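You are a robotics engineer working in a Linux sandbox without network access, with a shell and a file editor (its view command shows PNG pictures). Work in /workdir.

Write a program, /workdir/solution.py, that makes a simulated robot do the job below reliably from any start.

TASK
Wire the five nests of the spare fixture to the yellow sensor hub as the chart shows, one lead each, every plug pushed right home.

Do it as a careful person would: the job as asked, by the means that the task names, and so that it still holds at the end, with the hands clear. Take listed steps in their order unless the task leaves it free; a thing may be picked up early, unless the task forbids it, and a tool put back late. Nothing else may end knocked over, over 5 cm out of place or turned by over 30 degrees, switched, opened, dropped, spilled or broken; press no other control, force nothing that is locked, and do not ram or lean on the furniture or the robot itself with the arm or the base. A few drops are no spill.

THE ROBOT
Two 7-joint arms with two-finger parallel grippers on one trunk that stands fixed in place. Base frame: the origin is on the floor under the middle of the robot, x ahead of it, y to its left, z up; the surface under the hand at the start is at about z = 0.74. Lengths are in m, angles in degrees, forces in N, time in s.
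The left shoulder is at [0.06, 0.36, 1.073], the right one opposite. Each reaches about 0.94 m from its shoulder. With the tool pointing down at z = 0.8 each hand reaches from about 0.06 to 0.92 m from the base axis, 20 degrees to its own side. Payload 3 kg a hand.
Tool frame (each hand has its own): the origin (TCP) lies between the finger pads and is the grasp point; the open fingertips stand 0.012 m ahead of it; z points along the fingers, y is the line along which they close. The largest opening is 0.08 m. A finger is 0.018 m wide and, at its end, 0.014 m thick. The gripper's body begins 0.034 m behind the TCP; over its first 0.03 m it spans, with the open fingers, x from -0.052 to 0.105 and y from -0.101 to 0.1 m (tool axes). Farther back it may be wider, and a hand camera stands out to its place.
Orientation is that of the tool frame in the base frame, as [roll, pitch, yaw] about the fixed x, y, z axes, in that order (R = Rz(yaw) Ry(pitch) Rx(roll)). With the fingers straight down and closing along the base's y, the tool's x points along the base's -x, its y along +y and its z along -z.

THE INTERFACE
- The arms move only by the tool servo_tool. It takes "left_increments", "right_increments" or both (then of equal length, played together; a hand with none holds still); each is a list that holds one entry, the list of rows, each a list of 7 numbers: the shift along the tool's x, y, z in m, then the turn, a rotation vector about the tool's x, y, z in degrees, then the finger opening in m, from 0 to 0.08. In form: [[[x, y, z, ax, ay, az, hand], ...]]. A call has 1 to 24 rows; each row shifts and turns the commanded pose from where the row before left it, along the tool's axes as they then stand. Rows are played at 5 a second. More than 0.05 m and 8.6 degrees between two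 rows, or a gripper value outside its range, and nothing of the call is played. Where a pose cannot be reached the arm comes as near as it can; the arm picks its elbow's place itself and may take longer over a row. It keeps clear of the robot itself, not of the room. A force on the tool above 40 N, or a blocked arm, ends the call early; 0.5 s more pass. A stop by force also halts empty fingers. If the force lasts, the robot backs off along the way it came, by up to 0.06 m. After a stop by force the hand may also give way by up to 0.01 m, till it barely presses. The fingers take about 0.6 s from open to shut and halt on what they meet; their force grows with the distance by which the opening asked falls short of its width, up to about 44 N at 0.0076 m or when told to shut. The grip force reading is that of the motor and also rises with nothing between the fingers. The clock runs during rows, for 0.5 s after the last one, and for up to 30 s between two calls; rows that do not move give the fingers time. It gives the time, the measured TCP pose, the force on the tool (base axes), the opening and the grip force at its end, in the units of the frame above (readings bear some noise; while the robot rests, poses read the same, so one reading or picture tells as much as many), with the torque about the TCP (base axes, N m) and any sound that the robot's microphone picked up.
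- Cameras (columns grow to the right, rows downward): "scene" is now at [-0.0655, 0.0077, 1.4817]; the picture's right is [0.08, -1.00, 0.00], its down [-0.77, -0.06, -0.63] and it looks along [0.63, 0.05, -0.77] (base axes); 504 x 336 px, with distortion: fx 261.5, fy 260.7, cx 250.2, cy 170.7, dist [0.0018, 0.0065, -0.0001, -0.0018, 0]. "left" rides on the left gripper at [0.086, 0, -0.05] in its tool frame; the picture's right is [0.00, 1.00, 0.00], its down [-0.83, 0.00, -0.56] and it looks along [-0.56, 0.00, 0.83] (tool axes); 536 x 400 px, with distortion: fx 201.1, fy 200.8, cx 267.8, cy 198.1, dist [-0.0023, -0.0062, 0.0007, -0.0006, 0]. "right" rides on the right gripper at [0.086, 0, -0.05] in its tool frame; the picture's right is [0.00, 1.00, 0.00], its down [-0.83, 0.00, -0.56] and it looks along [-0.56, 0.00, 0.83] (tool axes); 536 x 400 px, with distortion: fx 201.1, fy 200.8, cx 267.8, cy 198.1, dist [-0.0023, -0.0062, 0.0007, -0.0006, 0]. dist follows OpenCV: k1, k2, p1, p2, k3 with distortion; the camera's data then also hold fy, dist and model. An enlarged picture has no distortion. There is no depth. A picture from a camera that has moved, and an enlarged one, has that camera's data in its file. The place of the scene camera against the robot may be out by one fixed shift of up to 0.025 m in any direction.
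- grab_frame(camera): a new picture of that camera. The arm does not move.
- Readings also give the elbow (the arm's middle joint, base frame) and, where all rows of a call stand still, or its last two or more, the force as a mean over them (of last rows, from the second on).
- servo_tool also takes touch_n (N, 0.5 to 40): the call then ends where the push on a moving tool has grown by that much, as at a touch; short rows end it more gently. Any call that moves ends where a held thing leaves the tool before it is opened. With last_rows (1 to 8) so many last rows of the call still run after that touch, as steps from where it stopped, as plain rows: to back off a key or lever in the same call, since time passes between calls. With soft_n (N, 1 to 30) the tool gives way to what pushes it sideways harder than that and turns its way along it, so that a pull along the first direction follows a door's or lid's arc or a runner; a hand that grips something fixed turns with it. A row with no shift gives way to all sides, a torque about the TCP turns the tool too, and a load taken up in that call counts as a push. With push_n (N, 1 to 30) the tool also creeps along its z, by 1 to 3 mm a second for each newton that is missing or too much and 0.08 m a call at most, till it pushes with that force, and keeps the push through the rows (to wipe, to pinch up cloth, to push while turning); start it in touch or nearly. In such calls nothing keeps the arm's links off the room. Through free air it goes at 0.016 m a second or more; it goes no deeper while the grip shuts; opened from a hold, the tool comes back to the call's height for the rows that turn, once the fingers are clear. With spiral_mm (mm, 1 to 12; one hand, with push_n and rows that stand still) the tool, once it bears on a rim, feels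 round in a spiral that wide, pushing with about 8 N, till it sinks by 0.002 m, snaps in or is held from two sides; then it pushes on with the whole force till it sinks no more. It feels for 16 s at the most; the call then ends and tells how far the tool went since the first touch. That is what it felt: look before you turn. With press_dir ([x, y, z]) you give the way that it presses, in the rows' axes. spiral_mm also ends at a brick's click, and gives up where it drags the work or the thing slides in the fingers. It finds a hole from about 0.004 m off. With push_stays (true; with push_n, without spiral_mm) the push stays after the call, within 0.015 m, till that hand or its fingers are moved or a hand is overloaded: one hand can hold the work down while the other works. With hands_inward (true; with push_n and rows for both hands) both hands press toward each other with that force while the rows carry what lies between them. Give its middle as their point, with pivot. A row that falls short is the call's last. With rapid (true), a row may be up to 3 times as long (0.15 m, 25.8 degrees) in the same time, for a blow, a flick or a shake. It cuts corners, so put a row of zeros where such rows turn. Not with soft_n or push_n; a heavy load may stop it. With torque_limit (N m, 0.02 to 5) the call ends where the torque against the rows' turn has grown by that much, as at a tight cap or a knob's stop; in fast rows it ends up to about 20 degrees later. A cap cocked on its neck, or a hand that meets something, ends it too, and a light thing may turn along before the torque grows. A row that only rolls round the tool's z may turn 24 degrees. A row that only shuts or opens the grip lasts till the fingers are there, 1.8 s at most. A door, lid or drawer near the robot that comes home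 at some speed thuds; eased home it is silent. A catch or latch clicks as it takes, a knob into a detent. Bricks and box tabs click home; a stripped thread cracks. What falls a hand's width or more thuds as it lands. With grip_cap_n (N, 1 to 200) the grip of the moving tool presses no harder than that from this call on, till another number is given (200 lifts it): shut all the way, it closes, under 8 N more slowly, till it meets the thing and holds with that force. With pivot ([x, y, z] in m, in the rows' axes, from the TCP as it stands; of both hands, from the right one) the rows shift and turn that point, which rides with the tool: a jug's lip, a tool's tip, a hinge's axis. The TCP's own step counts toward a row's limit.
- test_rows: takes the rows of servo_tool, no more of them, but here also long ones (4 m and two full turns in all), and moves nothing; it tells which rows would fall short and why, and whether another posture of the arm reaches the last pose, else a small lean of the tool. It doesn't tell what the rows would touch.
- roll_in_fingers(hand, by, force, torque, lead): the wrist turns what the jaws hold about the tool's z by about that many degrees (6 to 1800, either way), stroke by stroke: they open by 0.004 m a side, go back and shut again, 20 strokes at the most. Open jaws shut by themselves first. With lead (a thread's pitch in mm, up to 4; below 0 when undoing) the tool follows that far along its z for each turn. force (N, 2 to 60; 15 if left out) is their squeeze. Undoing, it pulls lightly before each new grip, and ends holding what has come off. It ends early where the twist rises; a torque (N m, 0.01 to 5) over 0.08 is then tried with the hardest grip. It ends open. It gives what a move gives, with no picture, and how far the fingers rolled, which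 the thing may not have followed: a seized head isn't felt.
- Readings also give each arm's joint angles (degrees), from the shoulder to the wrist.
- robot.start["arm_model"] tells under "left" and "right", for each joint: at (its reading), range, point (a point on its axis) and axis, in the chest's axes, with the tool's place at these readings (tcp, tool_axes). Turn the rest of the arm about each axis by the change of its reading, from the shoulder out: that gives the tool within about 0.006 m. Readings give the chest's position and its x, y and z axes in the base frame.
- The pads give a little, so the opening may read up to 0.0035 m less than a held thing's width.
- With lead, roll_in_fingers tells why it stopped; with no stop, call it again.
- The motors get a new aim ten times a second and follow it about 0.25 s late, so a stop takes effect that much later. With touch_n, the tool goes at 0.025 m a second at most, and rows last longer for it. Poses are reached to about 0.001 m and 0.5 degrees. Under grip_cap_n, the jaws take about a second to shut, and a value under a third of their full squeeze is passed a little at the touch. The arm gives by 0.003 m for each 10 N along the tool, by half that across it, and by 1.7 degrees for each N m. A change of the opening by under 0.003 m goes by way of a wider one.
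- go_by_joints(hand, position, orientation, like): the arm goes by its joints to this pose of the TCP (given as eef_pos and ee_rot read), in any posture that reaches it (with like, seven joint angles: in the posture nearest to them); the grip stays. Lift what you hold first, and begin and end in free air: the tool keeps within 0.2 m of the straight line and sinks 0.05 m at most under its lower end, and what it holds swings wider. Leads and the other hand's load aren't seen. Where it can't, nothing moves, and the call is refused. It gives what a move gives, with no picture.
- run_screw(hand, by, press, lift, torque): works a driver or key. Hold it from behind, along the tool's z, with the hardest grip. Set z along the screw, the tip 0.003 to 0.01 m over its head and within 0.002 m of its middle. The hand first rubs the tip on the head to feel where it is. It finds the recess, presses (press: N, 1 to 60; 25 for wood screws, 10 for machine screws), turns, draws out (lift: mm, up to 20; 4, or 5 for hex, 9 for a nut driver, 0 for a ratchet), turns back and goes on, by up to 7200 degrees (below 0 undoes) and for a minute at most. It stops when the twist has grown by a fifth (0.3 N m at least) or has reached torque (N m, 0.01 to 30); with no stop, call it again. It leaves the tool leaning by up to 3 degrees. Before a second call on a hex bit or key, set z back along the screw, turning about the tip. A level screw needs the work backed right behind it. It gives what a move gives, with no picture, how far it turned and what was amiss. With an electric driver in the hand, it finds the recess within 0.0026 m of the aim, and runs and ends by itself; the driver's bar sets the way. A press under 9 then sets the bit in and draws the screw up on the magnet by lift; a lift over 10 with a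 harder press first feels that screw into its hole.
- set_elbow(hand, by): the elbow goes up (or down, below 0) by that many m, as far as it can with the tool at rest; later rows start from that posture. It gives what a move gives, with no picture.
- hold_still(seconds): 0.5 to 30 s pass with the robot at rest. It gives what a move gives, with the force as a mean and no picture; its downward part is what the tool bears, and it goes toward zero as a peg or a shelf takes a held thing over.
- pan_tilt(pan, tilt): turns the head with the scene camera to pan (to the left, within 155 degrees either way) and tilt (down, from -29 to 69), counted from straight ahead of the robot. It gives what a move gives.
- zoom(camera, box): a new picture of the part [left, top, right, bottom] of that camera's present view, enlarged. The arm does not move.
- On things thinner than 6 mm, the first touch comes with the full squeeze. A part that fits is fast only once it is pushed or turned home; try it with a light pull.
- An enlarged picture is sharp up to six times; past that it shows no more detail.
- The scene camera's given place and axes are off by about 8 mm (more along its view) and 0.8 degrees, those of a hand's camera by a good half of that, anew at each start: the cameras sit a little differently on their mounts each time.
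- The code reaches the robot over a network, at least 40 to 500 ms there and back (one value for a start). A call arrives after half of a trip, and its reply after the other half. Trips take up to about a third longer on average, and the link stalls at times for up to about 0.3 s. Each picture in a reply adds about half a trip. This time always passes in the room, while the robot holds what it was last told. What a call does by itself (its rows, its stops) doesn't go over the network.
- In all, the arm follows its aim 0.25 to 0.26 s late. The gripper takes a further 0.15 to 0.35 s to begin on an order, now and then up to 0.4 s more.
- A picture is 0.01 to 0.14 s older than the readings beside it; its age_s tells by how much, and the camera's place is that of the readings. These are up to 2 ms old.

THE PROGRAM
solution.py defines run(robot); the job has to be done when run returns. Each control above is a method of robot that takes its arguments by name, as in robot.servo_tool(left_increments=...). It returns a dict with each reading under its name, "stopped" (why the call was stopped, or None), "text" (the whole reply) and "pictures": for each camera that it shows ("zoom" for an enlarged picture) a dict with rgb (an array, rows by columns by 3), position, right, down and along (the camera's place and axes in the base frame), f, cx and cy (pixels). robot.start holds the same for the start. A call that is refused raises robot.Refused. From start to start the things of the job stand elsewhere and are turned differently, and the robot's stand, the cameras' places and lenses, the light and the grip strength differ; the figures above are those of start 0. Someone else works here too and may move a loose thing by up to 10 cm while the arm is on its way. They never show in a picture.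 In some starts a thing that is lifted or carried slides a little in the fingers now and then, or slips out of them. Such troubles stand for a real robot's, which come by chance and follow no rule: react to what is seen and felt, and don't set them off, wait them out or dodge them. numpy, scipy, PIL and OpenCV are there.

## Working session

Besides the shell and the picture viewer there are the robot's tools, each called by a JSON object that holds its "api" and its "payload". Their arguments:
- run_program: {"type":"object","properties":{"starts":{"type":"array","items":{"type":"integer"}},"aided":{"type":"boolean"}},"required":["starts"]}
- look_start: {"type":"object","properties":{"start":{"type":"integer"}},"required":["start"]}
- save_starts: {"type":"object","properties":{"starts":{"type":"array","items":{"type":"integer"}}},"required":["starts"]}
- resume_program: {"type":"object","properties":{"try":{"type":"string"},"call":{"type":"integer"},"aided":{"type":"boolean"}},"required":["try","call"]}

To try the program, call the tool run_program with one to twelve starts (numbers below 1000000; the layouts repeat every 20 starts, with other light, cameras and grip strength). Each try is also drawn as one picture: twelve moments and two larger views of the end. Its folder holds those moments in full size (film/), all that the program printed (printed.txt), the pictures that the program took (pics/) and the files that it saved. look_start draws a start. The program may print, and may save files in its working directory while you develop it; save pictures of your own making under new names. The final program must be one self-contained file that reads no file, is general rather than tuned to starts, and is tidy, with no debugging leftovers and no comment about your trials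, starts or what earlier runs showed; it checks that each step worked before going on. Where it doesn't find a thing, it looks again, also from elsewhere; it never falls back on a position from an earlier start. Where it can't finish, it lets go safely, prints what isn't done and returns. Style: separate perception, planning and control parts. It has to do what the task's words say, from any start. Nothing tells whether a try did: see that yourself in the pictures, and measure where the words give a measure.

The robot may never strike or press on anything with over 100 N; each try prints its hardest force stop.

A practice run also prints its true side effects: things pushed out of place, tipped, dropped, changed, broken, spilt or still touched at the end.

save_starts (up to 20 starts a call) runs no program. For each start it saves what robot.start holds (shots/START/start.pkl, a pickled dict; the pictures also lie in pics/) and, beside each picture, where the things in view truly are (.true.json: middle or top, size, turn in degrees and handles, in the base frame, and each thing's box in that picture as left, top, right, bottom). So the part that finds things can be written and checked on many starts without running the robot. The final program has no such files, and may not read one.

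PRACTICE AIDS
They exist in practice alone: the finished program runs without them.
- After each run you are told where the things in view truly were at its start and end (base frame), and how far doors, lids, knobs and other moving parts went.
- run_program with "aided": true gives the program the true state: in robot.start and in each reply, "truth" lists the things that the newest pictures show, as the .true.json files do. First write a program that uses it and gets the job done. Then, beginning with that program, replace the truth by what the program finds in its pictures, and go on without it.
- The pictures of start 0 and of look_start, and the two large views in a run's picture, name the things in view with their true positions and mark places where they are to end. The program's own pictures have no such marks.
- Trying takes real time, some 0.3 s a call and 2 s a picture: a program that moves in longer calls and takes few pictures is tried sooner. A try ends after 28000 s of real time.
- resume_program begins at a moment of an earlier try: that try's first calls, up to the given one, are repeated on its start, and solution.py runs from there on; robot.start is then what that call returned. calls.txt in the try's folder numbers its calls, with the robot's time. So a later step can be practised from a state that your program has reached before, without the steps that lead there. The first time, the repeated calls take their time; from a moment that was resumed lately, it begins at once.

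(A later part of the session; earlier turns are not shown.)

```bash
cd /workdir; cat src/3_ctl.py; sed -n 1,330p src/4_job.py
```

```text
# ----------------------------------------------------------------------------------- control

class Arms:
    """Smooth moves of one or both tools, and their readings."""

    MAX_ROWS, ROW_TIME, ROW_TURN = 24, 0.2, 8.2
    PARK_JOINTS = np.array([-6, -25, -11, 139, -5, 65, -105])

    def __init__(self, robot):
        self.robot, self.reading = robot, robot.start
        self.opening = dict.fromkeys(HANDS, 0.08)
        self.pose = {hand: self.measured(hand, 0) for hand in HANDS}
        self.sounds, self.last_stop = [], None

    def measured(self, hand, near_yaw):
        axes = Rotation.from_euler("xyz", self.reading[hand + "_ee_rot"], degrees=True).as_matrix()
        return Pose.from_axes(self.reading[hand + "_eef_pos"], axes, near_yaw)

    def gap(self, hand):
        return self.reading[hand + "_finger_gap"]

    def holds(self, hand):
        return self.opening[hand] == 0 and self.gap(hand) > 0.001

    def note(self, reading):
        self.reading = reading
        self.sounds += [line for line in reading["text"].splitlines() if line.startswith("heard")]
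        return not reading["stopped"]

    def count(self, sound):
        return sum(line.count(sound) for line in self.sounds)

    def rest(self, seconds=0.5):
        """Wait, then take the measured poses as those that the next rows start from."""
        self.note(self.robot.hold_still(seconds=seconds))
        self.pose = {hand: self.measured(hand, self.pose[hand].yaw) for hand in HANDS}

    def play(self, rows, **options):
        increments = {hand + "_increments": [np.asarray(rows[hand], float).tolist()] for hand in rows}
        return self.note(self.robot.servo_tool(**increments, **options))

    def rows(self, hand, start, goal, shares):
        path = [start.towards(goal, share) for share in shares]
        return np.array([[*a.to_tool(b.at), *Rotation.from_matrix(a.axes.T @ b.axes).as_rotvec(degrees=True),
                          self.opening[hand]] for a, b in zip(path, path[1:])])

    def attempt(self, goals, speed=0.24, opening=None, **options):
        """Take the hands to their goals, easing in and out. Tells whether they got there."""
        self.opening.update(opening or {})
        starts, needed = dict(self.pose), 2
        for hand, goal in goals.items():
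            rows = self.rows(hand, starts[hand], goal, np.linspace(0, 1, 13))
            needed = max(needed, 24 * np.linalg.norm(rows[:, :3], axis=1).max() / (speed * self.ROW_TIME),
                         24 * np.linalg.norm(rows[:, 3:6], axis=1).max() / self.ROW_TURN)
        calls = int(np.ceil(needed / self.MAX_ROWS))
        time = np.linspace(0, 1, int(np.ceil(needed / calls)) + 1)
        for call in range(calls):
            shares = (call + time - np.sin(2 * np.pi * time) / (2 * np.pi)) / calls
            done = self.play({hand: self.rows(hand, starts[hand], goal, shares) for hand, goal in goals.items()},
                             **options)
            for hand, goal in goals.items():
                self.pose[hand] = starts[hand].towards(goal, shares[-1] if done else shares.mean())
            if not done:
                self.last_stop = self.reading["stopped"]
                self.rest()
                return False
        return True

    def move(self, goals, *args, **options):
        if not self.attempt(goals, *args, **options):
            raise Trouble(f"a move ended early: {self.last_stop}")

    def grip(self, hand, opening):
        self.opening[hand] = opening
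        self.play({hand: [[0, 0, 0, 0, 0, 0, opening]] * 3})

    def press(self, hand, newtons, **options):
        """Push straight down, with the tool otherwise standing still."""
        down = (-UP @ self.pose[hand].axes).tolist()
        self.play({hand: [[0, 0, 0, 0, 0, 0, self.opening[hand]]] * 8}, push_n=newtons, press_dir=down, **options)
        self.rest()

    def rise(self, hand, height, **options):
        pose = self.pose[hand]
        return pose.at[2] > height - 0.005 or self.attempt({hand: pose.placed([*pose.at[:2], height])}, **options)

    def park(self, *hands):
        """Take empty hands up and out to their own sides, and unwind the arms there."""
        for hand in hands:
            self.rise(hand, 1.03)
        self.attempt({hand: park_pose(hand) for hand in hands}, opening=dict.fromkeys(hands, 0.08))
        for hand in hands:
            if abs(self.reading[hand + "_joint angles"] - self.PARK_JOINTS)[2:].max() > 60:
                goal = park_pose(hand)
                turn = Rotation.from_matrix(goal.axes).as_euler("xyz", degrees=True)
                with suppress(self.robot.Refused):
                    self.note(self.robot.go_by_joints(hand=hand, position=goal.at.tolist(), orientation=turn.tolist(),
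                                                      like=self.PARK_JOINTS.tolist()))
                    self.pose[hand] = goal
                    self.rest()


# ----------------------------------------------------------------------------------- the job

def survey(arms, cameras):
    """Find the sockets and read the chart. Gives the bench and the pairs of sockets to join."""
    arms.park(*HANDS)
    hub = find_hub(cameras.frame("scene"))
    for pan, tilt in ((0, 50), (15, 55), (-15, 45)):
        if hub is None:
            cameras.turn_head(pan, tilt)
            hub = find_hub(cameras.frame("scene"))
    if hub is None:
        raise Trouble("the hub is not to be seen")
    sockets = measure_sockets(arms, cameras, hub)
    forward = unit(np.cross(sockets[0] - sockets[4], UP))
    cameras.errors["scene"][:3] = cameras.whole("scene").axes @ ((sockets[7] - 0.009 * forward - hub) * [1, 1, 0])
    lines, foot = study_chart(arms, cameras, sockets[2])
    return Bench(sockets, foot), [(nest, 5 + socket) for nest, socket in lines]


def measure_sockets(arms, cameras, hub):
    sightings = []
    for spare in (0, 1, 2):
        for hand in HANDS:
            for pose in survey_poses(hand, hub, spare):
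                arms.attempt({hand: pose})
                arms.rest(0.7)
                view = cameras.frame(hand)
                sightings.append((hand, view, find_rings(view, hub + [0.06, 0, 0])))
            arms.park(hand)
        found = locate_sockets(sightings, hub)
        if found:
            cameras.errors.update(found[1])
            return found[0]
    raise Trouble("the sockets are not to be seen")


def study_chart(arms, cameras, middle_nest):
    """The chart's lines, and the two ends of its lower edge."""
    for camera, shift in product(("scene", *HANDS), (0, 0.12, -0.12)):
        middle = middle_nest + [0.27, shift, 0.1]
        if camera in HANDS:
            arms.park(OTHER[camera])
            arms.attempt({camera: looking_pose(middle, 0, 20, 0.45)})
            arms.rest()
        view = cameras.around(camera, middle, (0.05, 0.26, 0.13)).upright()
        flat = chart_homography(view.rgb)
        if flat is None:
            continue
        corners = chart_corners(flat) - [view.picture["cx"], view.picture["cy"]]
        rays = corners / view.picture["f"] @ view.axes[:2] + view.axes[2]
        view = cameras.zoom(camera, view.eye + rays, 1.05).upright()
        flat = chart_homography(view.rgb)
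        lines = None if flat is None else read_chart(view.rgb, flat)
        if lines:
            return lines, view.on_table(chart_corners(flat)[:2])
    raise Trouble("the chart cannot be read")


class Wiring:
    """Wires one pair of sockets after another, choosing each step from what the hands hold."""

    MAX_TROUBLES, MAX_CATCHES = 20, 3

    def __init__(self, arms, cameras, bench, pairs):
        self.arms, self.cameras, self.bench = arms, cameras, bench
        self.pairs = sorted(pairs, key=lambda ends: abs(ends[0] - 1.9))
        self.filled = set()
        self.grips = {}
        self.missed = []
        self.sockets = self.station = None
        self.troubles = self.catches = self.pops = 0

    def unfinished(self):
        return [ends for ends in self.pairs if not self.filled.issuperset(ends)]

    def holders(self):
        """The hands that hold something. `grips` keeps those whose plug lies fit for a socket."""
        self.arms.rest()
        holders = [hand for hand in HANDS if self.arms.holds(hand)]
        self.grips = {hand: grip for hand, grip in self.grips.items() if hand in holders}
        return holders

    def wire_all(self):
        while self.unfinished():
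            self.join(max(self.unfinished(), key=lambda ends: len(self.filled.intersection(ends))))
            if self.arms.count("pop") > self.pops or not self.unfinished():
                self.inspect()

    def join(self, ends):
        self.sockets = share_sockets(self.bench, ends)
        while not self.filled.issuperset(ends):
            try:
                self.next_step()
            except (Trouble, self.arms.robot.Refused) as trouble:
                print(f"{names(ends)}: {trouble}")
                self.troubles += 1
                if self.troubles >= self.MAX_TROUBLES:
                    raise Trouble("too many steps have failed") from trouble

    def next_step(self):
        holders = self.holders()
        loose = [hand for hand in HANDS if self.sockets[hand] not in self.filled]
        if len(loose) == 1 and loose[0] in self.grips:
            self.plug_in(loose[0])
        elif len(loose) == 1:
            self.unplug(OTHER[loose[0]])
        elif not holders:
            self.pick()
        elif len(holders) == 1 and self.catches >= self.MAX_CATCHES:
            self.lay_down(holders[0])
        elif len(holders) == 1:
            self.hold_up(holders[0])
            self.catch(OTHER[holders[0]])
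        elif len(self.grips) < 2:
            self.hand_over(min(HANDS, key=lambda hand: hand in self.grips))
        else:
            hand = min(HANDS, key=self.sockets.get)
            self.carry(hand)
            self.plug_in(hand)

    def inspect(self):
        """Look at the seated plugs, and strike out those that are no longer right home."""
        doubtful, out = set(self.filled), set()
        self.pops = self.arms.count("pop")
        for hand, pose in inspection_poses(self.bench):
            if not doubtful:
                break
            self.arms.attempt({hand: pose})
            self.arms.rest()
            for socket in sorted(doubtful):
                mouth = self.bench.sockets[socket]
                home = plug_is_home(self.cameras.around(hand, mouth + 0.02 * UP, (0.02, 0.02, 0.03)), mouth)
                if home:
                    doubtful.remove(socket)
                elif home is not None:
                    out.add(socket)
            self.arms.park(hand)
        self.filled -= out & doubtful

    def let_go(self):
        """Put down whatever the hands still hold."""
        holders = self.holders()
        if len(holders) == 2:
            self.hand_over(holders.pop())
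        for hand in holders:
            if self.filled.isdisjoint(self.sockets.values()):
                self.lay_down(hand)
            else:
                self.put_down(hand, Pose(self.bench.hub + [-0.07, 0, 0.03], self.arms.pose[hand].yaw))

    # Taking a lead from the table

    def table_views(self, by_hand):
        """For each hand, a view of the table on its side and the part of it to search."""
        views = {}
        for hand in HANDS:
            inner = self.bench.hub[1] + 0.12 * SIDE[hand]
            middle = np.array([self.bench.hub[0] + 0.11, (inner + 0.62 * SIDE[hand]) / 2, TABLE_Z])
            reach = (0.24, abs(middle[1] - inner))
            if by_hand:
                self.arms.attempt({hand: looking_pose(middle, -90 * SIDE[hand], -22, 0.45)})
                self.arms.rest()
            view = self.cameras.around(hand if by_hand else "scene", middle, (0.2, reach[1] - 0.03, 0))
            views[hand] = view, middle, reach
            if by_hand:
                self.arms.park(hand)
        return views

    def misses_at(self, place):
        return sum(np.linalg.norm(place - missed) < 0.03 for missed in self.missed)

    def pick(self):
        """Take a lead by a plug, the one next to the fixture first; else lay one out anew."""
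        self.arms.park(*HANDS)
        obstacles, choices, self.catches = self.bench.obstacles(self.filled), [], 0
        for by_hand in (False, True):
            views = self.table_views(by_hand)
            for hand, (view, middle, reach) in views.items():
                for plug in find_lying_plugs(view, middle, reach):
                    grasp = plan_plug_grasp(hand, plug, obstacles, view.cable_at)
                    misses, distance = self.misses_at(plug.middle), abs(plug.middle[1] - self.bench.hub[1])
                    if grasp and misses < 2:
                        choices.append((0.3 * grasp.cost + 3 * misses + 4 * distance, plug, grasp))
            if choices:
                break
        else:
            return self.lay_out_anew(views, obstacles)
        _, plug, grasp = min(choices, key=lambda choice: choice[0])
        self.missed.append(plug.middle)
        self.station = plan_station(self.bench, grasp.hand)
        self.take_plug(plug, grasp, obstacles)
        self.lift(grasp.hand)
        self.missed.pop()

    def take_plug(self, plug, grasp, obstacles):
        arms, hand = self.arms, grasp.hand
        above = Pose(grasp.pose.at, grasp.pose.yaw)
        arms.move({hand: above.shifted(0.27 * UP)}, opening={hand: 0.08})
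        arms.move({hand: above.shifted(0.1 * UP)})
        arms.rest()
        view = self.cameras.around(hand, plug.middle, (0.07, 0.07, 0))
        seen = find_lying_plugs(view, plug.middle, (0.06, 0.06))
        grasps = [plan_plug_grasp(hand, near, obstacles, view.cable_at) for near in seen]
        grasp = min(filter(None, grasps), key=lambda grasp: grasp.cost, default=None)
        if grasp is None or grasp.cost > 6:
            raise Trouble("from close by, the plug is gone or has no room round it")
        self.close_on_table(grasp)
        gap = arms.gap(hand)
        if not 0.011 < gap < 0.0165:
            arms.grip(hand, grasp.opening)
            raise Trouble(f"the fingers closed to {gap * 1000:.0f} mm, not on a plug")

    def close_on_table(self, grasp):
        """Feel down to the table with the fingertips, then shut them."""
        arms, hand, pose = self.arms, grasp.hand, grasp.pose
        arms.move({hand: pose.shifted(0.06 * UP)}, opening={hand: grasp.opening})
        arms.move({hand: pose.shifted(0.022 * UP)}, 0.1)
        arms.rest()
        arms.attempt({hand: pose.shifted(0.004 * UP)}, 0.025, touch_n=3)
        if arms.pose[hand].at[2] < pose.at[2] + 0.005:
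            arms.attempt({hand: pose.shifted(-0.004 * UP)}, 0.012, touch_n=3)
        arms.rest()
        if arms.pose[hand].at[2] > pose.at[2] + 0.0035:
            raise Trouble("the hand touched something above the table")
        arms.move({hand: arms.pose[hand].shifted(0.0006 * UP)})
        arms.grip(hand, 0)

    def lay_out_anew(self, views, obstacles):
        """Pinch a loose cable, lift its lead and lay it down where there is room."""
        arms, places = self.arms, []
        for hand, (view, middle, reach) in views.items():
            grid = plane_grid(middle, reach, 0.004).reshape(-1, 3)
            for place in grid[view.cable_at(grid) & view.shows(grid)]:
                if place[0] < self.bench.hub[0] + 0.25:
                    room = min(clearance(place, obstacles), 0.1)
                    places.append((self.misses_at(place) * 0.1 - room, hand, place))
        if not places:
            raise Trouble("no loose lead is to be seen")
        _, hand, place = min(places, key=lambda choice: choice[0])
        self.missed.append(place)
        views = []
        for yaw, slant in ((-90, -10), (-30, -10), (-150, -10), (-90, -45)):
            arms.attempt({hand: looking_pose(place, yaw * SIDE[hand], slant, 0.33)})
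            arms.rest()
            views.append(self.cameras.around(hand, place + 0.03 * UP, (0.08, 0.08, 0.03)))
        grasps = [plan_cable_grasp(hand, *piece, obstacles) for piece in find_cable(views, place, 0.08)]
        grasp = min(filter(None, grasps), default=None,
                    key=lambda grasp: grasp.cost + 2 * self.misses_at(grasp.pose.at))
        if grasp is None:
            raise Trouble("the cable has no room round it")
        self.missed.append(grasp.pose.at)
        arms.move({hand: grasp.pose.placed([*grasp.pose.at[:2], 1.0])}, opening={hand: grasp.opening})
        self.close_on_table(grasp)
        if not arms.holds(hand):
            raise Trouble("the fingers missed the cable")
        self.lift(hand)
        self.lay_down(hand)

    def lift(self, hand):
        """Raise a lead till it hangs free. One that is caught fast is put back."""
        arms, start = self.arms, self.arms.pose[hand]
        top = Pose([min(start.at[0], 0.6), start.at[1], TABLE_Z + 0.54], start.yaw, 25 * level(0))
        for goal in (start.shifted(0.1 * UP), top):
            if not arms.attempt({hand: goal}, 0.1, touch_n=5):
                if not arms.holds(hand):
                    raise Trouble("the lead has slipped out")
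                arms.attempt({hand: start.shifted(0.02 * UP)}, 0.1)
                arms.grip(hand, 0.03)
                raise Trouble("the lead is caught fast")

    def lay_down(self, hand):
        high, low = laying_poses(self.bench, hand)
        self.arms.park(OTHER[hand])
        self.arms.move({hand: high}, 0.12)
        self.put_down(hand, low)

    def put_down(self, hand, low):
        self.arms.move({hand: low}, 0.12)
        self.arms.attempt({hand: low.shifted(-0.04 * UP)}, 0.05, touch_n=2.5)
        self.arms.grip(hand, 0.04)
        self.arms.park(hand)

    # Getting both plugs into the fingers at the right slant

    def expected_plug(self, holder):
        side = cable_side(holder, self.sockets[holder]) if holder in self.grips else 0
        return hanging_plug(hold_pose(holder, self.station), side)

    def hold_up(self, hand):
        """Let the lead hang from this hand at the station."""
        arms, goal = self.arms, hold_pose(hand, self.station)
        if np.linalg.norm(arms.pose[hand].at - goal.at) > 0.05:
            arms.park(OTHER[hand])
            if arms.pose[hand].at[2] < TABLE_Z + 0.4:
                self.lift(hand)
            arms.move({hand: goal}, 0.12)

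    def steady_plug(self, hand, place):
        """The hanging plug, once it has stopped swinging."""
        plugs = []
        for look in range(14):
            self.arms.rest((0.5, 0.85)[look % 2] if look < 6 else 2 + 0.35 * (look % 2))
            reach = 0.03 if plugs else 0.045
            plug = find_hanging_plug(self.cameras.around(hand, place, (0.015, 0.015, reach + 0.025)), place, reach, 12)
            if plug:
                plugs.append(plug)
                place = np.mean([plug.middle for plug in plugs[-4:]], axis=0)
                if len(plugs) > 2 and np.ptp([plug.middle for plug in plugs[-3:]], axis=0).max() < 0.005:
                    place = np.mean([plug.middle for plug in plugs[-3:]], axis=0)
                    break
            elif look > len(plugs) + 2:
                break
        if len(plugs) < 3:
            raise Trouble("the hanging plug is not to be seen from close by")
        return Plug(place, unit(np.median([plug.axis for plug in plugs[-5:]], axis=0)))

    def catch(self, hand):
        """Take the hanging plug at a slant, and measure how it lies in the fingers."""
        arms, side, expected = self.arms, cable_side(hand, self.sockets[hand]), self.expected_plug(OTHER[hand])
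        self.catches += 1
        for back, up, aside in ((0.12, 0.04, 0.02), (0.16, 0.02, -0.04), (0.16, 0.1, 0.07)):
            arms.move({hand: catch_pose(hand, expected, side, back, up, aside)}, opening={hand: 0.08})
            arms.rest(1)
            rough = find_hanging_plug(self.cameras.frame(hand), expected.middle, 0.09, 2)
            if rough:
                break
        else:
            raise Trouble("no plug hangs at the station")
```

```bash
cd /workdir; sed -n 330,760p src/4_job.py
```

```text
            raise Trouble("no plug hangs at the station")
        arms.move({hand: catch_pose(hand, Plug(rough.middle, -UP), side, 0.07, 0.015, 0.022)}, 0.15)
        plug = self.steady_plug(hand, rough.middle)
        arms.move({hand: catch_pose(hand, plug, side, aside=0.022)}, 0.08)
        arms.move({hand: catch_pose(hand, plug, side)}, 0.03, opening={hand: 0.032})
        arms.grip(hand, 0)
        arms.rest()
        grip = find_held_plug([self.cameras.in_fingers(hand)])
        if not (0.012 < arms.gap(hand) < 0.016 and grip_is_good(grip)):
            arms.grip(hand, 0.08)
            raise Trouble("the caught plug does not lie well in the fingers")
        self.grips[hand], self.catches = grip, 0

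    def hand_over(self, hand):
        """Let go of this hand's plug, so that it hangs from the other hand."""
        arms, holder = self.arms, OTHER[hand]
        arms.move({each: halfway_pose(each, self.station) for each in HANDS})
        arms.move({holder: hold_pose(holder, self.station), hand: release_pose(hand, self.expected_plug(holder))})
        if not arms.holds(holder):
            raise Trouble("the upper plug has slipped out")
        arms.grip(hand, 0.026)
        arms.rest(1.5)
        arms.grip(hand, 0.08)

    # Plugging

    def carry(self, first):
        """Bring the first plug over its socket, and the second to where it waits."""
        arms, second = self.arms, OTHER[first]
        goals = {first: plugging_pose(first, self.grips[first], self.bench, self.sockets[first]).shifted(0.15 * UP),
                 second: waiting_pose(second, self.bench, self.sockets)}
        arms.move({hand: goals[hand].towards(arms.pose[hand], 0.5).placed(
            self.station + [0, 0.13 * SIDE[hand], 0.17]) for hand in HANDS})
        arms.move({hand: Pose.slanted([*goal.at[:2], 1.07], goal.yaw, 10) for hand, goal in goals.items()})
        arms.move(goals)

    def plug_in(self, hand):
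        """Push the held plug home, try it by a light pull and let go of it."""
        arms, socket, grip = self.arms, self.sockets[hand], self.grips[hand]
        for spiral, known in ((4, grip), (6, None), (8, None)):
            views = []
            for height in (0.13, 0.06):
                arms.move({hand: plugging_pose(hand, grip, self.bench, socket).shifted(height * UP)}, 0.15)
                arms.rest()
                views.append(self.cameras.in_fingers(hand))
            grip = find_held_plug(views, known)
            if not (arms.holds(hand) and grip_is_good(grip)):
                break
            if self.push_home(hand, plugging_pose(hand, grip, self.bench, socket), spiral):
                pops = arms.count("pop")
                self.withdraw(hand)
                if arms.count("pop") > pops and arms.holds(OTHER[hand]):
                    raise Trouble("the plug was pulled out again")
                return self.filled.add(socket)
        del self.grips[hand]
        arms.rise(hand, 0.96)
        raise Trouble("the plug does not go home" if grip_is_good(grip) else "the plug has shifted in the fingers")

    def push_home(self, hand, mouth, spiral):
        arms = self.arms
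        arms.move({hand: mouth.shifted(0.015 * UP)}, 0.06)
        arms.rest()
        arms.attempt({hand: mouth.shifted(0.003 * UP)}, 0.025, touch_n=4)
        arms.press(hand, 20, spiral_mm=spiral)
        if mouth.at[2] - arms.pose[hand].at[2] < 0.007:
            return False
        if arms.attempt({hand: arms.pose[hand].shifted(0.003 * UP)}, 0.003, touch_n=3.5):
            return False
        arms.press(hand, 18)
        return True

    def withdraw(self, hand):
        """Let go of a seated plug and rise. If a cable holds the hand back, try another way out."""
        arms = self.arms
        arms.grip(hand, 0.028)
        seat = arms.pose[hand]
        clear = seat.shifted(-0.03 * seat.axes[:, 2] - 0.015 * level(seat.yaw))
        arms.attempt({hand: clear}, 0.05, touch_n=6)
        for low in exit_poses(clear):
            arms.attempt({hand: low}, 0.05, touch_n=4)
            if arms.rise(hand, 0.98, speed=0.05, touch_n=4):
                break
            arms.attempt({hand: arms.pose[hand].placed(low.at)}, 0.05)
        arms.park(hand)

    def unplug(self, hand):
        """Take a seated plug out again, to start afresh with its lead."""
        arms, other, socket = self.arms, OTHER[hand], self.sockets[hand]
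        if arms.holds(other):
            arms.move({other: waiting_pose(other, self.bench, self.sockets)})
        else:
            arms.park(other)
        seat = plugging_pose(hand, USUAL_GRIP, self.bench, socket).shifted(-PIN_LENGTH * UP)
        side = cable_side(hand, socket) * seat.axes[:, 1]
        outside = seat.shifted(0.035 * (UP - level(seat.yaw)))
        arms.rise(hand, 1.0)
        arms.move({hand: outside.shifted(0.2 * UP)}, opening={hand: 0.036})
        arms.move({hand: outside.shifted(0.06 * UP)}, 0.15)
        arms.rest()
        for goal in (outside, seat.shifted(0.01 * UP - 0.008 * side), seat):
            arms.move({hand: goal}, 0.05, touch_n=8)
        arms.grip(hand, 0)
        if not 0.012 < arms.gap(hand) < 0.0165:
            if not arms.holds(hand):
                self.filled.discard(socket)
            self.withdraw(hand)
            raise Trouble("the fingers did not close on a seated plug")
        self.filled.discard(socket)
        arms.move({hand: seat.shifted(0.03 * UP)}, 0.03)
        arms.rise(hand, 0.96, speed=0.1, touch_n=5)
        grip = find_held_plug([self.cameras.in_fingers(hand)])
        if grip_is_good(grip):
            self.grips[hand] = grip


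def names(ends):
    return f"nest {ends[0] + 1} to hub {'ABCDE'[ends[1] - 5]}"


def run(robot):
    arms, wiring = Arms(robot), None
    cameras = Cameras(robot, arms)
    try:
        wiring = Wiring(arms, cameras, *survey(arms, cameras))
        wiring.wire_all()
        print("All five leads are wired.")
    except (Trouble, robot.Refused) as trouble:
        left = ", ".join(map(names, wiring.unfinished())) if wiring else "all five leads"
        print(f"Giving up, as {trouble}. Not done: {left}.")
        with suppress(Trouble, robot.Refused):
            if wiring:
                wiring.let_go()
    arms.park(*HANDS)
```

```bash
cd /workdir; cat src/1_perc.py
```

```text
# -------------------------------------------------------------------------------- perception

class View:
    """A picture with its camera. `error` shifts and turns the camera along its own axes."""

    def __init__(self, picture, error=np.zeros(6)):
        self.picture = picture
        self.rgb = picture["rgb"]
        given = np.array([picture["right"], picture["down"], picture["along"]], float)
        self.eye = np.array(picture["position"], float) + error[:3] @ given
        self.axes = Rotation.from_rotvec(error[3:]).as_matrix() @ given

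    def project(self, points):
        seen = (np.asarray(points, float) - self.eye) @ self.axes.T
        depth = np.maximum(seen[..., 2], 1e-3)
        x, y = np.clip(seen[..., 0] / depth, -2, 2), np.clip(seen[..., 1] / depth, -2, 2)
        k1, k2, p1, p2, k3 = self.picture.get("dist", np.zeros(5))
        r2 = x * x + y * y
        bend = 1 + r2 * (k1 + r2 * (k2 + r2 * k3))
        u = x * bend + 2 * p1 * x * y + p2 * (r2 + 2 * x * x)
        v = y * bend + 2 * p2 * x * y + p1 * (r2 + 2 * y * y)
        f = self.picture["f"]
        return np.stack([u * f + self.picture["cx"], v * self.picture.get("fy", f) + self.picture["cy"]], -1)

    def shows(self, points):
        pixels = self.project(points)
        return np.all((pixels >= 0) & (pixels <= np.array(self.rgb.shape[1::-1]) - 1), axis=-1)

    def colours(self, points):
        """The colours that the picture shows at these points of the room."""
        pixels = self.project(points).astype(np.float32)
        flat = np.pad(pixels.reshape(-1, 2), ((0, -pixels[..., 0].size % 1000), (0, 0)))
        found = cv2.remap(self.rgb.astype(np.float32), flat.reshape(-1, 1000, 2), None,
                          cv2.INTER_LINEAR, borderMode=cv2.BORDER_REPLICATE)
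        return found.reshape(-1, 3)[:pixels[..., 0].size].reshape(*pixels.shape[:-1], 3)

    def on_table(self, pixels):
        """The points of the table that an enlarged picture shows at these pixels."""
        flat = (pixels - [self.picture["cx"], self.picture["cy"]]) / self.picture["f"]
        rays = flat @ self.axes[:2] + self.axes[2]
        return self.eye + rays * (TABLE_Z - self.eye[2]) / rays[:, 2:]

    def cable_at(self, points):
        return yellowness(self.colours(points)) > 0.12

    def upright(self):
        """An enlarged picture, turned round if it stands on its head."""
        if self.axes[1] @ UP < 0:
            return self
        height, width = self.rgb.shape[:2]
        return View({**self.picture, "rgb": self.rgb[::-1, ::-1].copy(), "position": self.eye,
                     "right": -self.axes[0], "down": -self.axes[1], "along": self.axes[2],
                     "cx": width - 1 - self.picture["cx"], "cy": height - 1 - self.picture["cy"]})


def zoom_box(pixels, shape, margin):
    size = np.array(shape[1::-1], float)
    low, high = pixels.min(0), pixels.max(0)
    half = size / 2 * np.clip(((high - low) / size).max() * margin, 1 / 6, 1)
    middle = np.clip((low + high) / 2, half, size - half)
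    return [int(round(edge)) for edge in (*(middle - half), *(middle + half))]


def plane_grid(middle, reach, step):
    """Points of a level plane around `middle`, as an array of x by y by 3."""
    xs, ys = (np.arange(-r, r, step) for r in reach)
    return middle + np.stack(np.meshgrid(xs, ys, [0.0], indexing="ij"), -1)[:, :, 0]


def yellowness(rgb):
    rgb = np.asarray(rgb, np.float32)
    return (np.minimum(rgb[..., 0], rgb[..., 1]) - rgb[..., 2]) / (rgb.sum(-1) + 30)


def brightness(rgb):
    return np.log(rgb.mean(-1) + 10)


def outlines(mask):
    return cv2.findContours(mask.astype(np.uint8), cv2.RETR_EXTERNAL, cv2.CHAIN_APPROX_NONE)[0]


def find_hub(view):
    """The rough middle of the hub, a yellow bar on the table, or None."""
    step = 0.002
    grid = plane_grid(np.array([0.6, 0, TABLE_Z + 0.025]), (0.35, 0.6), step)
    mask = ((yellowness(view.colours(grid)) > 0.17) & view.shows(grid)).astype(np.uint8)
    mask = cv2.morphologyEx(mask, cv2.MORPH_OPEN, np.ones((5, 5)))
    mask = cv2.morphologyEx(mask, cv2.MORPH_CLOSE, np.ones((19, 19)))
    bars = []
    for outline in outlines(mask):
        (column, row), sides, _ = cv2.minAreaRect(outline)
        misfit = abs(max(sides) * step - 5.4 * HUB_PITCH) + abs(min(sides) * step - 0.075)
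        bars.append((misfit, int(row), int(column)))
    return grid[min(bars)[1:]] if bars and min(bars)[0] < 0.1 else None


# The chart seen flat: a yellow label's width, height, pitch and left edge; the sheet's corners.
CHART_LABEL = (150, 54, 70, 420)
CHART_SHEET = ((102, 418), (607, 418), (607, -66), (102, -66))


def find_chart_labels(rgb):
    """The corners of the chart's five yellow labels, from the top down, or None."""
    labels = []
    for outline in outlines(yellowness(rgb) > 0.17):
        points = cv2.convexHull(outline)[:, 0].astype(np.float32)
        sides = cv2.minAreaRect(points)[1]
        if min(sides) >= 4 and 1.5 < max(sides) / min(sides) < 6 \
                and cv2.contourArea(outline) > 0.45 * sides[0] * sides[1]:
            spread = (points - points.mean(0)) / np.ptp(points, axis=0)
            corners = [points[np.argmax(spread @ way)] for way in ((-1, -1), (1, -1), (1, 1), (-1, 1))]
            labels.append((np.array(corners), max(sides)))
    for top, width in sorted(labels, key=lambda label: label[0][:, 1].mean()):
        stack = [top]
        for corners, size in sorted(labels, key=lambda label: label[0][:, 1].mean()):
            across, down = (corners - stack[-1]).mean(0) / width
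            if abs(across) < 0.25 and 0.15 < down < 0.75 and 0.7 < size / width < 1.3:
                stack.append(corners)
        if len(stack) == 5:
            return np.array(stack)
    return None


def glyph_shape(mask):
    """The last character in a mask of writing, at a standard size and with unit norm."""
    boxes = [cv2.boundingRect(outline) for outline in outlines(mask)]
    boxes = [box for box in boxes if 0.35 < box[3] / mask.shape[0] < 0.95]
    if not boxes:
        return np.zeros(20 * 28)
    x, y, width, height = max(boxes)
    glyph = mask[y:y + height, x:x + width].astype(np.float32)
    glyph = cv2.GaussianBlur(cv2.resize(glyph, (20, 28), interpolation=cv2.INTER_AREA), (0, 0), 1.2)
    return unit(glyph.ravel() - glyph.mean() + 1e-9)


def read_characters(masks, alphabet):
    """For each mask the index of its last character in the alphabet (each once), or None."""
    models = [glyph_shape(cv2.putText(np.zeros((100, 100), np.uint8), character, (15, 80),
                                      cv2.FONT_HERSHEY_SIMPLEX, 2.6, 1, 11)) for character in alphabet]
    likeness = np.array([glyph_shape(mask) for mask in masks]) @ np.array(models).T
    rows, found = linear_sum_assignment(likeness, maximize=True)
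    return found if np.sort(likeness[rows, found])[1] > 0.45 else None


def chart_homography(rgb):
    """The map from the picture to the chart's sheet seen flat, or None."""
    labels = find_chart_labels(rgb)
    if labels is None:
        return None
    width, height, pitch, lead_in = CHART_LABEL
    flat = np.array([[(lead_in + x, 20 + pitch * row + y) for x, y in
                      ((0, 0), (width, 0), (width, height), (0, height))] for row in range(5)], np.float32)
    return cv2.findHomography(labels.reshape(-1, 2), flat.reshape(-1, 2))[0]


def chart_corners(homography):
    """The sheet's corners in the picture: bottom left, bottom right, top right, top left."""
    return cv2.perspectiveTransform(np.float32([CHART_SHEET]), np.linalg.inv(homography))[0]


def read_chart(rgb, homography):
    """The chart's lines as pairs of (nest, hub socket), both counted from 0, or None."""
    width, height, pitch, lead_in = CHART_LABEL
    grey = cv2.warpPerspective(rgb, homography, (lead_in + width, 40 + 5 * pitch))[..., 0]
    paper = np.median(grey[:, lead_in - 40:lead_in - 10])
    letters, digits = [], []
    for row in range(5):
        line = grey[20 + pitch * row:20 + pitch * row + height]
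        label = line[2:-2, lead_in + 4:-4]
        letters.append(label < 0.62 * np.percentile(label, 75))
        plates = [cv2.boundingRect(outline) for outline in outlines(cv2.morphologyEx(
            (line[:, :lead_in - 10] < 0.62 * paper).astype(np.uint8), cv2.MORPH_OPEN, np.ones((7, 7))))]
        plates = [plate for plate in plates if plate[3] > 0.6 * height]
        if not plates:
            return None
        x, y, across, tall = max(plates)
        label = line[y + 2:y + tall - 2, max(x + across - width, 0):x + across - 4]
        digits.append(label > 0.62 * paper)
    nests, sockets = read_characters(digits, "12345"), read_characters(letters, "ABCDE")
    return None if nests is None or sockets is None else sorted(zip(nests.tolist(), sockets.tolist()))


def centre_ring(view, middle):
    """Fit a socket's two circles. Gives their middle, or None where they are not clean."""
    ways, radii = level(np.arange(0, 360, 7.5)), np.arange(0.002, 0.0135, 0.00025)
    design = np.block([[ways[:, :2], np.ones((48, 1)), np.zeros((48, 1))],
                       [ways[:, :2], np.zeros((48, 1)), np.ones((48, 1))]])
    for _ in range(3):
        blue = view.colours(middle + ways[:, None] * radii[:, None])[..., 2]
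        slope = np.gradient(cv2.GaussianBlur(blue, (9, 1), 1.5), axis=1)
        weights = [np.maximum(sign * slope, 0) ** 2 * np.exp(-((radii - radius) / 0.002) ** 2) + 1e-9
                   for radius, sign in ((0.005, 1), (0.01, -1))]
        edges = 1000 * np.concatenate([weight @ radii / weight.sum(1) for weight in weights])
        fit = least_squares(lambda q: design @ q - edges, [0, 0, 5, 10], loss="soft_l1", f_scale=0.15)
        middle = middle + np.append(fit.x[:2], 0) / 1000
    return middle if np.median(abs(fit.fun)) < 0.22 else None


def find_rings(view, around):
    """Middles of the sockets (bright rings round dark holes) that the view shows near a place."""
    grid = plane_grid(np.append(around[:2], TABLE_Z + SOCKET_HEIGHT), (0.15, 0.3), 0.001)
    blue = cv2.GaussianBlur(np.log(view.colours(grid)[..., 2] + 12), (0, 0), 0.8)

    def moved(by):
        return cv2.warpAffine(blue, np.float32([[1, 0, by[0]], [0, 1, by[1]]]), blue.shape[::-1],
                              borderMode=cv2.BORDER_REPLICATE)

    contrasts = [np.minimum(moved(7.5 * way) - moved(2.5 * way), 2 * (moved(7.5 * way) - moved(12 * way)))
                 for way in level(np.arange(0, 360, 22.5))]
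    score = np.sort(contrasts, axis=0)[4:9].mean(0)
    peaks = grid[(score == maximum_filter(score, 9)) & (score > 0.18) & view.shows(grid)]
    rings = [centre_ring(view, peak) for peak in peaks]
    return [ring for ring in rings if ring is not None]


def find_row(rings, pitch, middle):
    """The five evenly spaced places, from the left, that most of the rings lie at, or None."""
    rings, best, row = np.array(rings), 0, None
    for a in rings:
        for b in rings:
            steps = np.linalg.norm(b - a) / pitch
            if round(steps) not in (2, 3, 4) or abs(steps - round(steps)) > 0.1 or b[1] > a[1]:
                continue
            for first in range(round(steps) - 4, 1):
                places = a + np.arange(first, first + 5)[:, None] * unit(b - a) * pitch
                near = np.linalg.norm(rings - places[:, None], axis=2) < 0.012
                seen = near.sum(1)
                merit = np.minimum(seen, 2).sum() + 0.01 * seen.sum() - np.linalg.norm(places[2] - middle) / pitch
                if np.count_nonzero(seen) >= 3 and merit > best:
                    best, row = merit, places
    return row


def locate_sockets(sightings, hub):
    """Fit both rows of sockets, and the errors of the hand cameras, to what these have seen.

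    `sightings` lists (hand, view, rings). Gives (the ten sockets, errors by hand), or None.
    """
    rings = [ring for _, _, found in sightings for ring in found]
    hub_row = find_row(rings, HUB_PITCH, hub) if rings else None
    if hub_row is None:
        return None
    others = [ring for ring in rings if np.linalg.norm(hub_row - ring, axis=1).min() > 0.03]
    nest_row = find_row(others, NEST_PITCH, hub_row[2])
    if nest_row is None:
        return None
    guess = np.vstack([nest_row, hub_row])
    matches = []
    for hand, view, found in sightings:
        found = [ring for ring in found if np.linalg.norm(guess - ring, axis=1).min() < 0.018]
        if len(found) >= 3:
            matches.append((HANDS.index(hand), view.picture, view.project(found),
                            [np.linalg.norm(guess - ring, axis=1).argmin() for ring in found]))
    if any(sum(match[0] == index for match in matches) < 3 for index in (0, 1)):
        return None

    def sockets(q):
        rows = q[12:].reshape(2, 2, 3)
        return guess + np.vstack([shift + np.arange(-2, 3)[:, None] * step for shift, step in rows])

    def misfit(q):
        pixels = [View(picture, q[6 * index:6 * index + 6]).project(sockets(q)[which]) - seen
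                  for index, picture, seen, which in matches]
        return np.concatenate([np.vstack(pixels).ravel(), q[:12] * np.tile([20] * 3 + [10] * 3, 2)])

    fit = least_squares(misfit, np.zeros(24), loss="soft_l1", f_scale=0.2, x_scale=0.001)
    if np.median(abs(fit.fun)) > 0.3:
        return None
    return sockets(fit.x), dict(zip(HANDS, fit.x[:12].reshape(2, 6)))


@dataclass
class Plug:
    """A plug's middle, and the unit vector from there to its tip."""
    middle: np.ndarray
    axis: np.ndarray

    def at(self, behind_tip):
        return self.middle + np.multiply.outer(PLUG_LENGTH / 2 - np.asarray(behind_tip), self.axis)


def plug_likeness(view, middles, axes):
    """How well each guess shows a bright collar, a black body and a yellow cable (good from 1)."""
    across = unit(np.cross(axes, middles - view.eye))

    def colours(places):
        behind, aside = np.array(places).T / 1000
        return view.colours(middles[:, None] + (PLUG_LENGTH / 2 - behind)[:, None] * axes[:, None]
                            + aside[:, None] * across[:, None])

    body = brightness(colours([(29, -3.5), (29, 3.5), (35, 0), (42, -3.5), (42, 3.5), (49, 0), (54.5, 0)]))
    body = (body.mean(1) + np.sort(body)[:, -2]) / 2
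    collar = np.sort(brightness(colours([(15, 0), (18, -3), (18, 3), (22, -3), (22, 3)])))[:, 1] - body
    flanks = brightness(colours([(behind, sign * aside) for sign in (-1, 1) for behind, aside in
                                 ((30, 10), (40, 10), (50, 8.5), (56, 7))])) - body[:, None]
    cable = yellowness(colours([(61.5, 0), (65, 0)])).mean(1) - np.maximum(
        yellowness(colours([(54, 0), (18, 0)])).max(1), 0)
    signs = np.stack([collar / 0.5, np.sort(flanks)[:, 3:6].mean(1) / 0.4, cable / 0.08])
    seen = view.shows(middles + 0.02 * axes) & view.shows(middles - 0.035 * axes)
    return np.where(seen, np.minimum(signs.min(0), 1.5) + 0.05 * (signs.sum(0) + flanks.mean(1)), 0)


PLUG_SIDES = np.array([(3, 4.5), (6, 4.5), (9, 4.5), (14.5, 7.5), (17, 7.5), (20, 7.5), (23, 7.5), (29, 7),
                       (35, 7), (41, 7), (48, 5.6), (51, 4.6), (53.5, 4.05), (56, 3.5)]) / 1000


def plug_outline(plug, eye):
    """Points of a plug's outline as seen from `eye`, the ways across it, and which way it darkens."""
    across = unit(np.cross(plug.axis, plug.middle - eye))
    near = np.cross(plug.axis, across)
    near *= np.sign(near @ (eye - plug.middle))
    behind, radius = PLUG_SIDES.T
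    lean = radius[:, None] / ((eye - plug.middle) @ near)
    points = [plug.at(behind) + radius[:, None] * (sign * across * np.sqrt(1 - lean ** 2) + lean * near)
              for sign in (-1, 1)]
    ways = [np.tile(sign * across, (len(behind), 1)) for sign in (-1, 1)]
    black = [behind > 0.0253] * 2
    for behind, radius, outward, silhouette in ((0, 0.0036, 1, True), (0.0253, 0.0069, 1, False),
                                                (PLUG_LENGTH, 0.0031, -1, False)):
        facing = np.sign(outward * plug.axis @ (eye - plug.at(behind))) if silhouette else -1
        turn = np.radians([-35, -12, 12, 35])[:, None]
        points.append(plug.at(behind) + radius * (np.sin(turn) * across - facing * np.cos(turn) * near))
        ways.append(np.tile(outward * plug.axis, (4, 1)))
        black.append([not silhouette] * 4)
    return np.vstack(points), np.vstack(ways), np.concatenate(black)


def find_edges(view, plug, reach):
    """The edges that the view shows within `reach` of a plug's outline, with a weight for each."""
    points, ways, black = plug_outline(plug, view.eye)
    along = unit(np.cross(ways, points - view.eye))
    offsets = np.linspace(-1.5, 1.5, 41) * reach
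    strips = view.colours(points[:, None, None] + offsets[:, None, None] * ways[:, None, None]
                          + np.linspace(-0.0006, 0.0006, 3)[:, None] * along[:, None, None]).mean(2)
    slope = np.gradient(cv2.GaussianBlur(np.sqrt(strips + 5), (7, 1), 1.2), axis=1)
    strength = np.where(black[:, None], np.maximum(slope.mean(2), 0), np.sqrt((slope ** 2).mean(2)))
    peak = np.argmax(strength * np.exp(-(offsets / reach) ** 2), axis=1)
    window = strength ** 2 * (abs(np.arange(41) - peak[:, None]) <= 4) + 1e-12
    found = points + (window @ offsets / window.sum(1))[:, None] * ways
    normals = unit(np.cross(along, found - view.eye))
    trust = np.where(black | (reach < 0.0018), 1, 0.3)
    return found, normals, np.minimum(np.sqrt(window.sum(1)) / 0.4, 1) * view.shows(found) * trust


def fit_plug(views, guess, shift_slack, turn_slack):
    """Fit the plug's shape to its edges. The slacks tell how far the guess may be off, by axis.

    Gives the plug and the share of its outline that has an edge close by.
    """
    slack = np.concatenate([shift_slack, np.radians(turn_slack)])

    def posed(q):
        return Plug(guess.middle + q[:3] * slack[:3], Rotation.from_rotvec(q[3:] * slack[3:]).apply(guess.axis))

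    def misses(q):
        return np.concatenate([((plug_outline(posed(q), view.eye)[0] - found) * normals).sum(1)
                               for view, (found, normals, _) in zip(views, edges)])

    q = np.zeros(6)
    for reach in (0.003, 0.002, 0.0015, 0.001, 0.001):
        edges = [find_edges(view, posed(q), reach) for view in views]
        weights = np.concatenate([weight for _, _, weight in edges])
        for _ in range(3):
            miss = misses(q)
            trust = weights / (reach / 5) / np.sqrt(1 + (miss / (reach / 5)) ** 2)
            slopes = np.stack([(misses(q + step) - miss) / 1e-3 for step in np.eye(6) * 1e-3], 1)
            q = q - np.linalg.lstsq(np.vstack([slopes * trust[:, None], np.eye(6)]),
                                    np.concatenate([miss * trust, q]), rcond=None)[0]
    return posed(q), np.mean((abs(misses(q)) < 0.0005) * (weights > 0.3))


def best_guesses(view, middles, axes, apart):
    """The likeliest plugs among all pairs of middles and axes, no two of them close together."""
    if not len(middles):
        return []
    likeness = np.array([plug_likeness(view, middles, np.tile(axis, (len(middles), 1))) for axis in axes])
    merit, plugs = likeness.max(0), []
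    while merit.max() > 1:
        best = merit.argmax()
        plugs.append(Plug(middles[best], axes[likeness[:, best].argmax()]))
        merit[np.linalg.norm(middles - middles[best], axis=1) < apart] = 0
    return plugs


def find_lying_plugs(view, around, reach):
    """The plugs that lie on the table near a place."""
    grid = plane_grid(np.append(around[:2], TABLE_Z + PLUG_RADIUS), reach, 0.002)
    colours = view.colours(grid)
    light = brightness(colours)
    likely = (maximum_filter(yellowness(colours), 41) > 0.1) & (maximum_filter(light, 15) - light > 0.4)
    guesses = best_guesses(view, grid[likely & view.shows(grid)], level(np.arange(0, 360, 7.5)), 0.012)
    fits = [fit_plug([view], guess, (0.004, 0.004, 0.0005), (2, 2, 8)) for guess in guesses]
    return [plug for plug, share in fits if share > 0.45]


def tilted(plug, eye, angle):
    """The plug that looks as long from `eye`, but is tilted toward it by this angle."""
    sight = plug.middle - eye
    axis = Rotation.from_rotvec(angle * unit(np.cross(sight, plug.axis)), degrees=True).apply(plug.axis)
    scale = np.linalg.norm(np.cross(axis, sight)) / np.linalg.norm(np.cross(plug.axis, sight))
    return Plug(eye + scale * sight, axis)


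def best_fit(views, guesses, shift_slack, turn_slack):
    return max((fit_plug(views, guess, shift_slack, turn_slack) for guess in guesses), key=lambda fit: fit[1])


def find_hanging_plug(view, around, reach, tilt_slack):
    """The plug that hangs, tip down, near a place, or None. A bent cable makes it hang crooked."""
    distance = np.linalg.norm(around - view.eye)
    ahead = unit(around - view.eye)
    across = unit(np.cross(ahead, UP))
    spread = np.arange(-reach, reach, 0.002)
    rays = unit(ahead * distance + spread[:, None, None] * across + spread[:, None] * np.cross(across, ahead))
    rays = rays.reshape(-1, 3)
    rays = rays[brightness(view.colours(view.eye + rays)) < np.log(70)]
    depths = np.geomspace(max(distance - reach, 0.06), distance + reach + 0.04, 11)
    middles = view.eye + (depths[:, None, None] * rays).reshape(-1, 3)
    axes = unit([tilt * across - UP for tilt in np.linspace(-0.6, 0.6, 9)])
    slacks = [0.02] * 3, [tilt_slack] * 3
    for guess in best_guesses(view, middles, axes, 0.03)[:4]:
        plug, _ = best_fit([view], [tilted(guess, view.eye, n * tilt_slack) for n in (0, -1.3, -2.6, 1.5)], *slacks)
        plug, share = fit_plug([view], plug, *slacks)
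        if share > 0.5 and np.linalg.norm(plug.middle - around) < 1.4 * reach:
            return plug
    return None


def find_cable(views, around, reach):
    """Points near a place that all the views show as cable, and the cable's direction at each."""
    grid = plane_grid(np.append(around[:2], TABLE_Z + 0.0025), (reach, reach), 0.002).reshape(-1, 3)
    points = (grid + np.arange(0, 0.12, 0.002)[:, None, None] * UP).reshape(-1, 3)
    for view in views:
        points = points[view.cable_at(points) & view.shows(points)] if len(points) else points
    found = []
    for point in points[::max(len(points) // 80, 1)]:
        near = points[np.linalg.norm(points - point, axis=1) < 0.012]
        if len(near) > 8:
            spread, ways = np.linalg.eigh(np.cov(near.T))
            if spread[2] > 4 * spread[1]:
                found.append((near.mean(0), ways[:, 2]))
    return found


def find_held_plug(views, known=None):
    """The plug between the fingers, from views in the tool's frame, or None.

    `known` is how it lay before; that is preferred unless the views speak clearly against it.
    """
    middles = np.stack(np.meshgrid(np.arange(-0.014, 0.021, 0.002), np.arange(-0.001, 0.0011, 0.001),
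                                   np.arange(-0.004, 0.027, 0.0015)), -1).reshape(-1, 3)
    axes = [np.array([np.sin(slant), 0, np.cos(slant)]) for slant in np.radians((8, 16, 24, 32, 40))]
    guesses = [guess for axis in axes for guess in best_guesses(views[-1], middles, [axis], 1)]
    guesses += [Plug(np.array([x, 0, depth]), axes[2]) for x in (-0.005, 0.002) for depth in (0.008, 0.012, 0.016)]
    plug, share = best_fit(views, guesses, (0.01, 0.002, 0.01), (3, 12, 3))
    if known:
        same, same_share = fit_plug(views, known, (0.0004, 0.001, 0.0004), (2, 1, 2))
        if same_share > share - 0.1:
            plug, share = same, same_share
    return plug if share > 0.45 else None


def plug_is_home(view, mouth):
    """True if a plug is right home in this socket, False if it is raised or gone, else None."""
    guesses = [Plug(mouth + (PLUG_LENGTH / 2 - depth) * UP, -UP) for depth in (PIN_LENGTH, 0.007, 0.002)]
    plug, share = best_fit([view], guesses, (0.001, 0.001, 0.004), (2, 2, 2))
    if share > 0.4:
        return mouth[2] - plug.at(0)[2] > PIN_LENGTH - 0.0035
    return None if centre_ring(view, mouth) is None else False


class Cameras:
    """Takes pictures, aimed at places of the room, and keeps the cameras' fitted errors."""

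    def __init__(self, robot, arms):
        self.robot, self.arms = robot, arms
        self.errors = {camera: np.zeros(6) for camera in (*HANDS, "scene")}
        self.scene = robot.start["pictures"]["scene"]
        self.mounts = {}
        for hand in HANDS:
            picture, pose = robot.start["pictures"][hand], arms.pose[hand]
            self.mounts[hand] = {way: np.array(picture[way]) @ pose.axes for way in ("right", "down", "along")}
            self.mounts[hand]["position"] = pose.to_tool(picture["position"])

    def frame(self, camera):
        return View(self.robot.grab_frame(camera=camera)["pictures"][camera], self.errors[camera])

    def turn_head(self, pan, tilt):
        self.robot.pan_tilt(pan=pan, tilt=tilt)
        self.scene = self.frame("scene").picture

    def whole(self, camera):
        """The camera's last known whole view: that of a hand in the tool's frame."""
        picture = self.scene if camera == "scene" else {**self.robot.start["pictures"][camera], **self.mounts[camera]}
        return View(picture, self.errors[camera])

    def zoom(self, camera, points, margin=1.1):
        """An enlarged picture that holds these points of the room."""
        whole = self.whole(camera)
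        pixels = whole.project(points if camera == "scene" else self.arms.pose[camera].to_tool(points))
        picture = self.robot.zoom(camera=camera, box=zoom_box(pixels, whole.rgb.shape, margin))["pictures"]["zoom"]
        return View(picture, self.errors[camera])

    def around(self, camera, middle, reach):
        """An enlarged picture of a box in the room, given by its middle and half its sides."""
        return self.zoom(camera, middle + np.array(list(product((-1, 1), repeat=3))) * reach, 1)

    def in_fingers(self, hand):
        """An enlarged picture of what the fingers hold, with its camera in the tool's frame."""
        span = self.arms.pose[hand].to_base([[-0.02, 0, -0.026], [0.022, 0, 0.046]])
        return View({**self.zoom(hand, span).picture, **self.mounts[hand]}, self.errors[hand])
```

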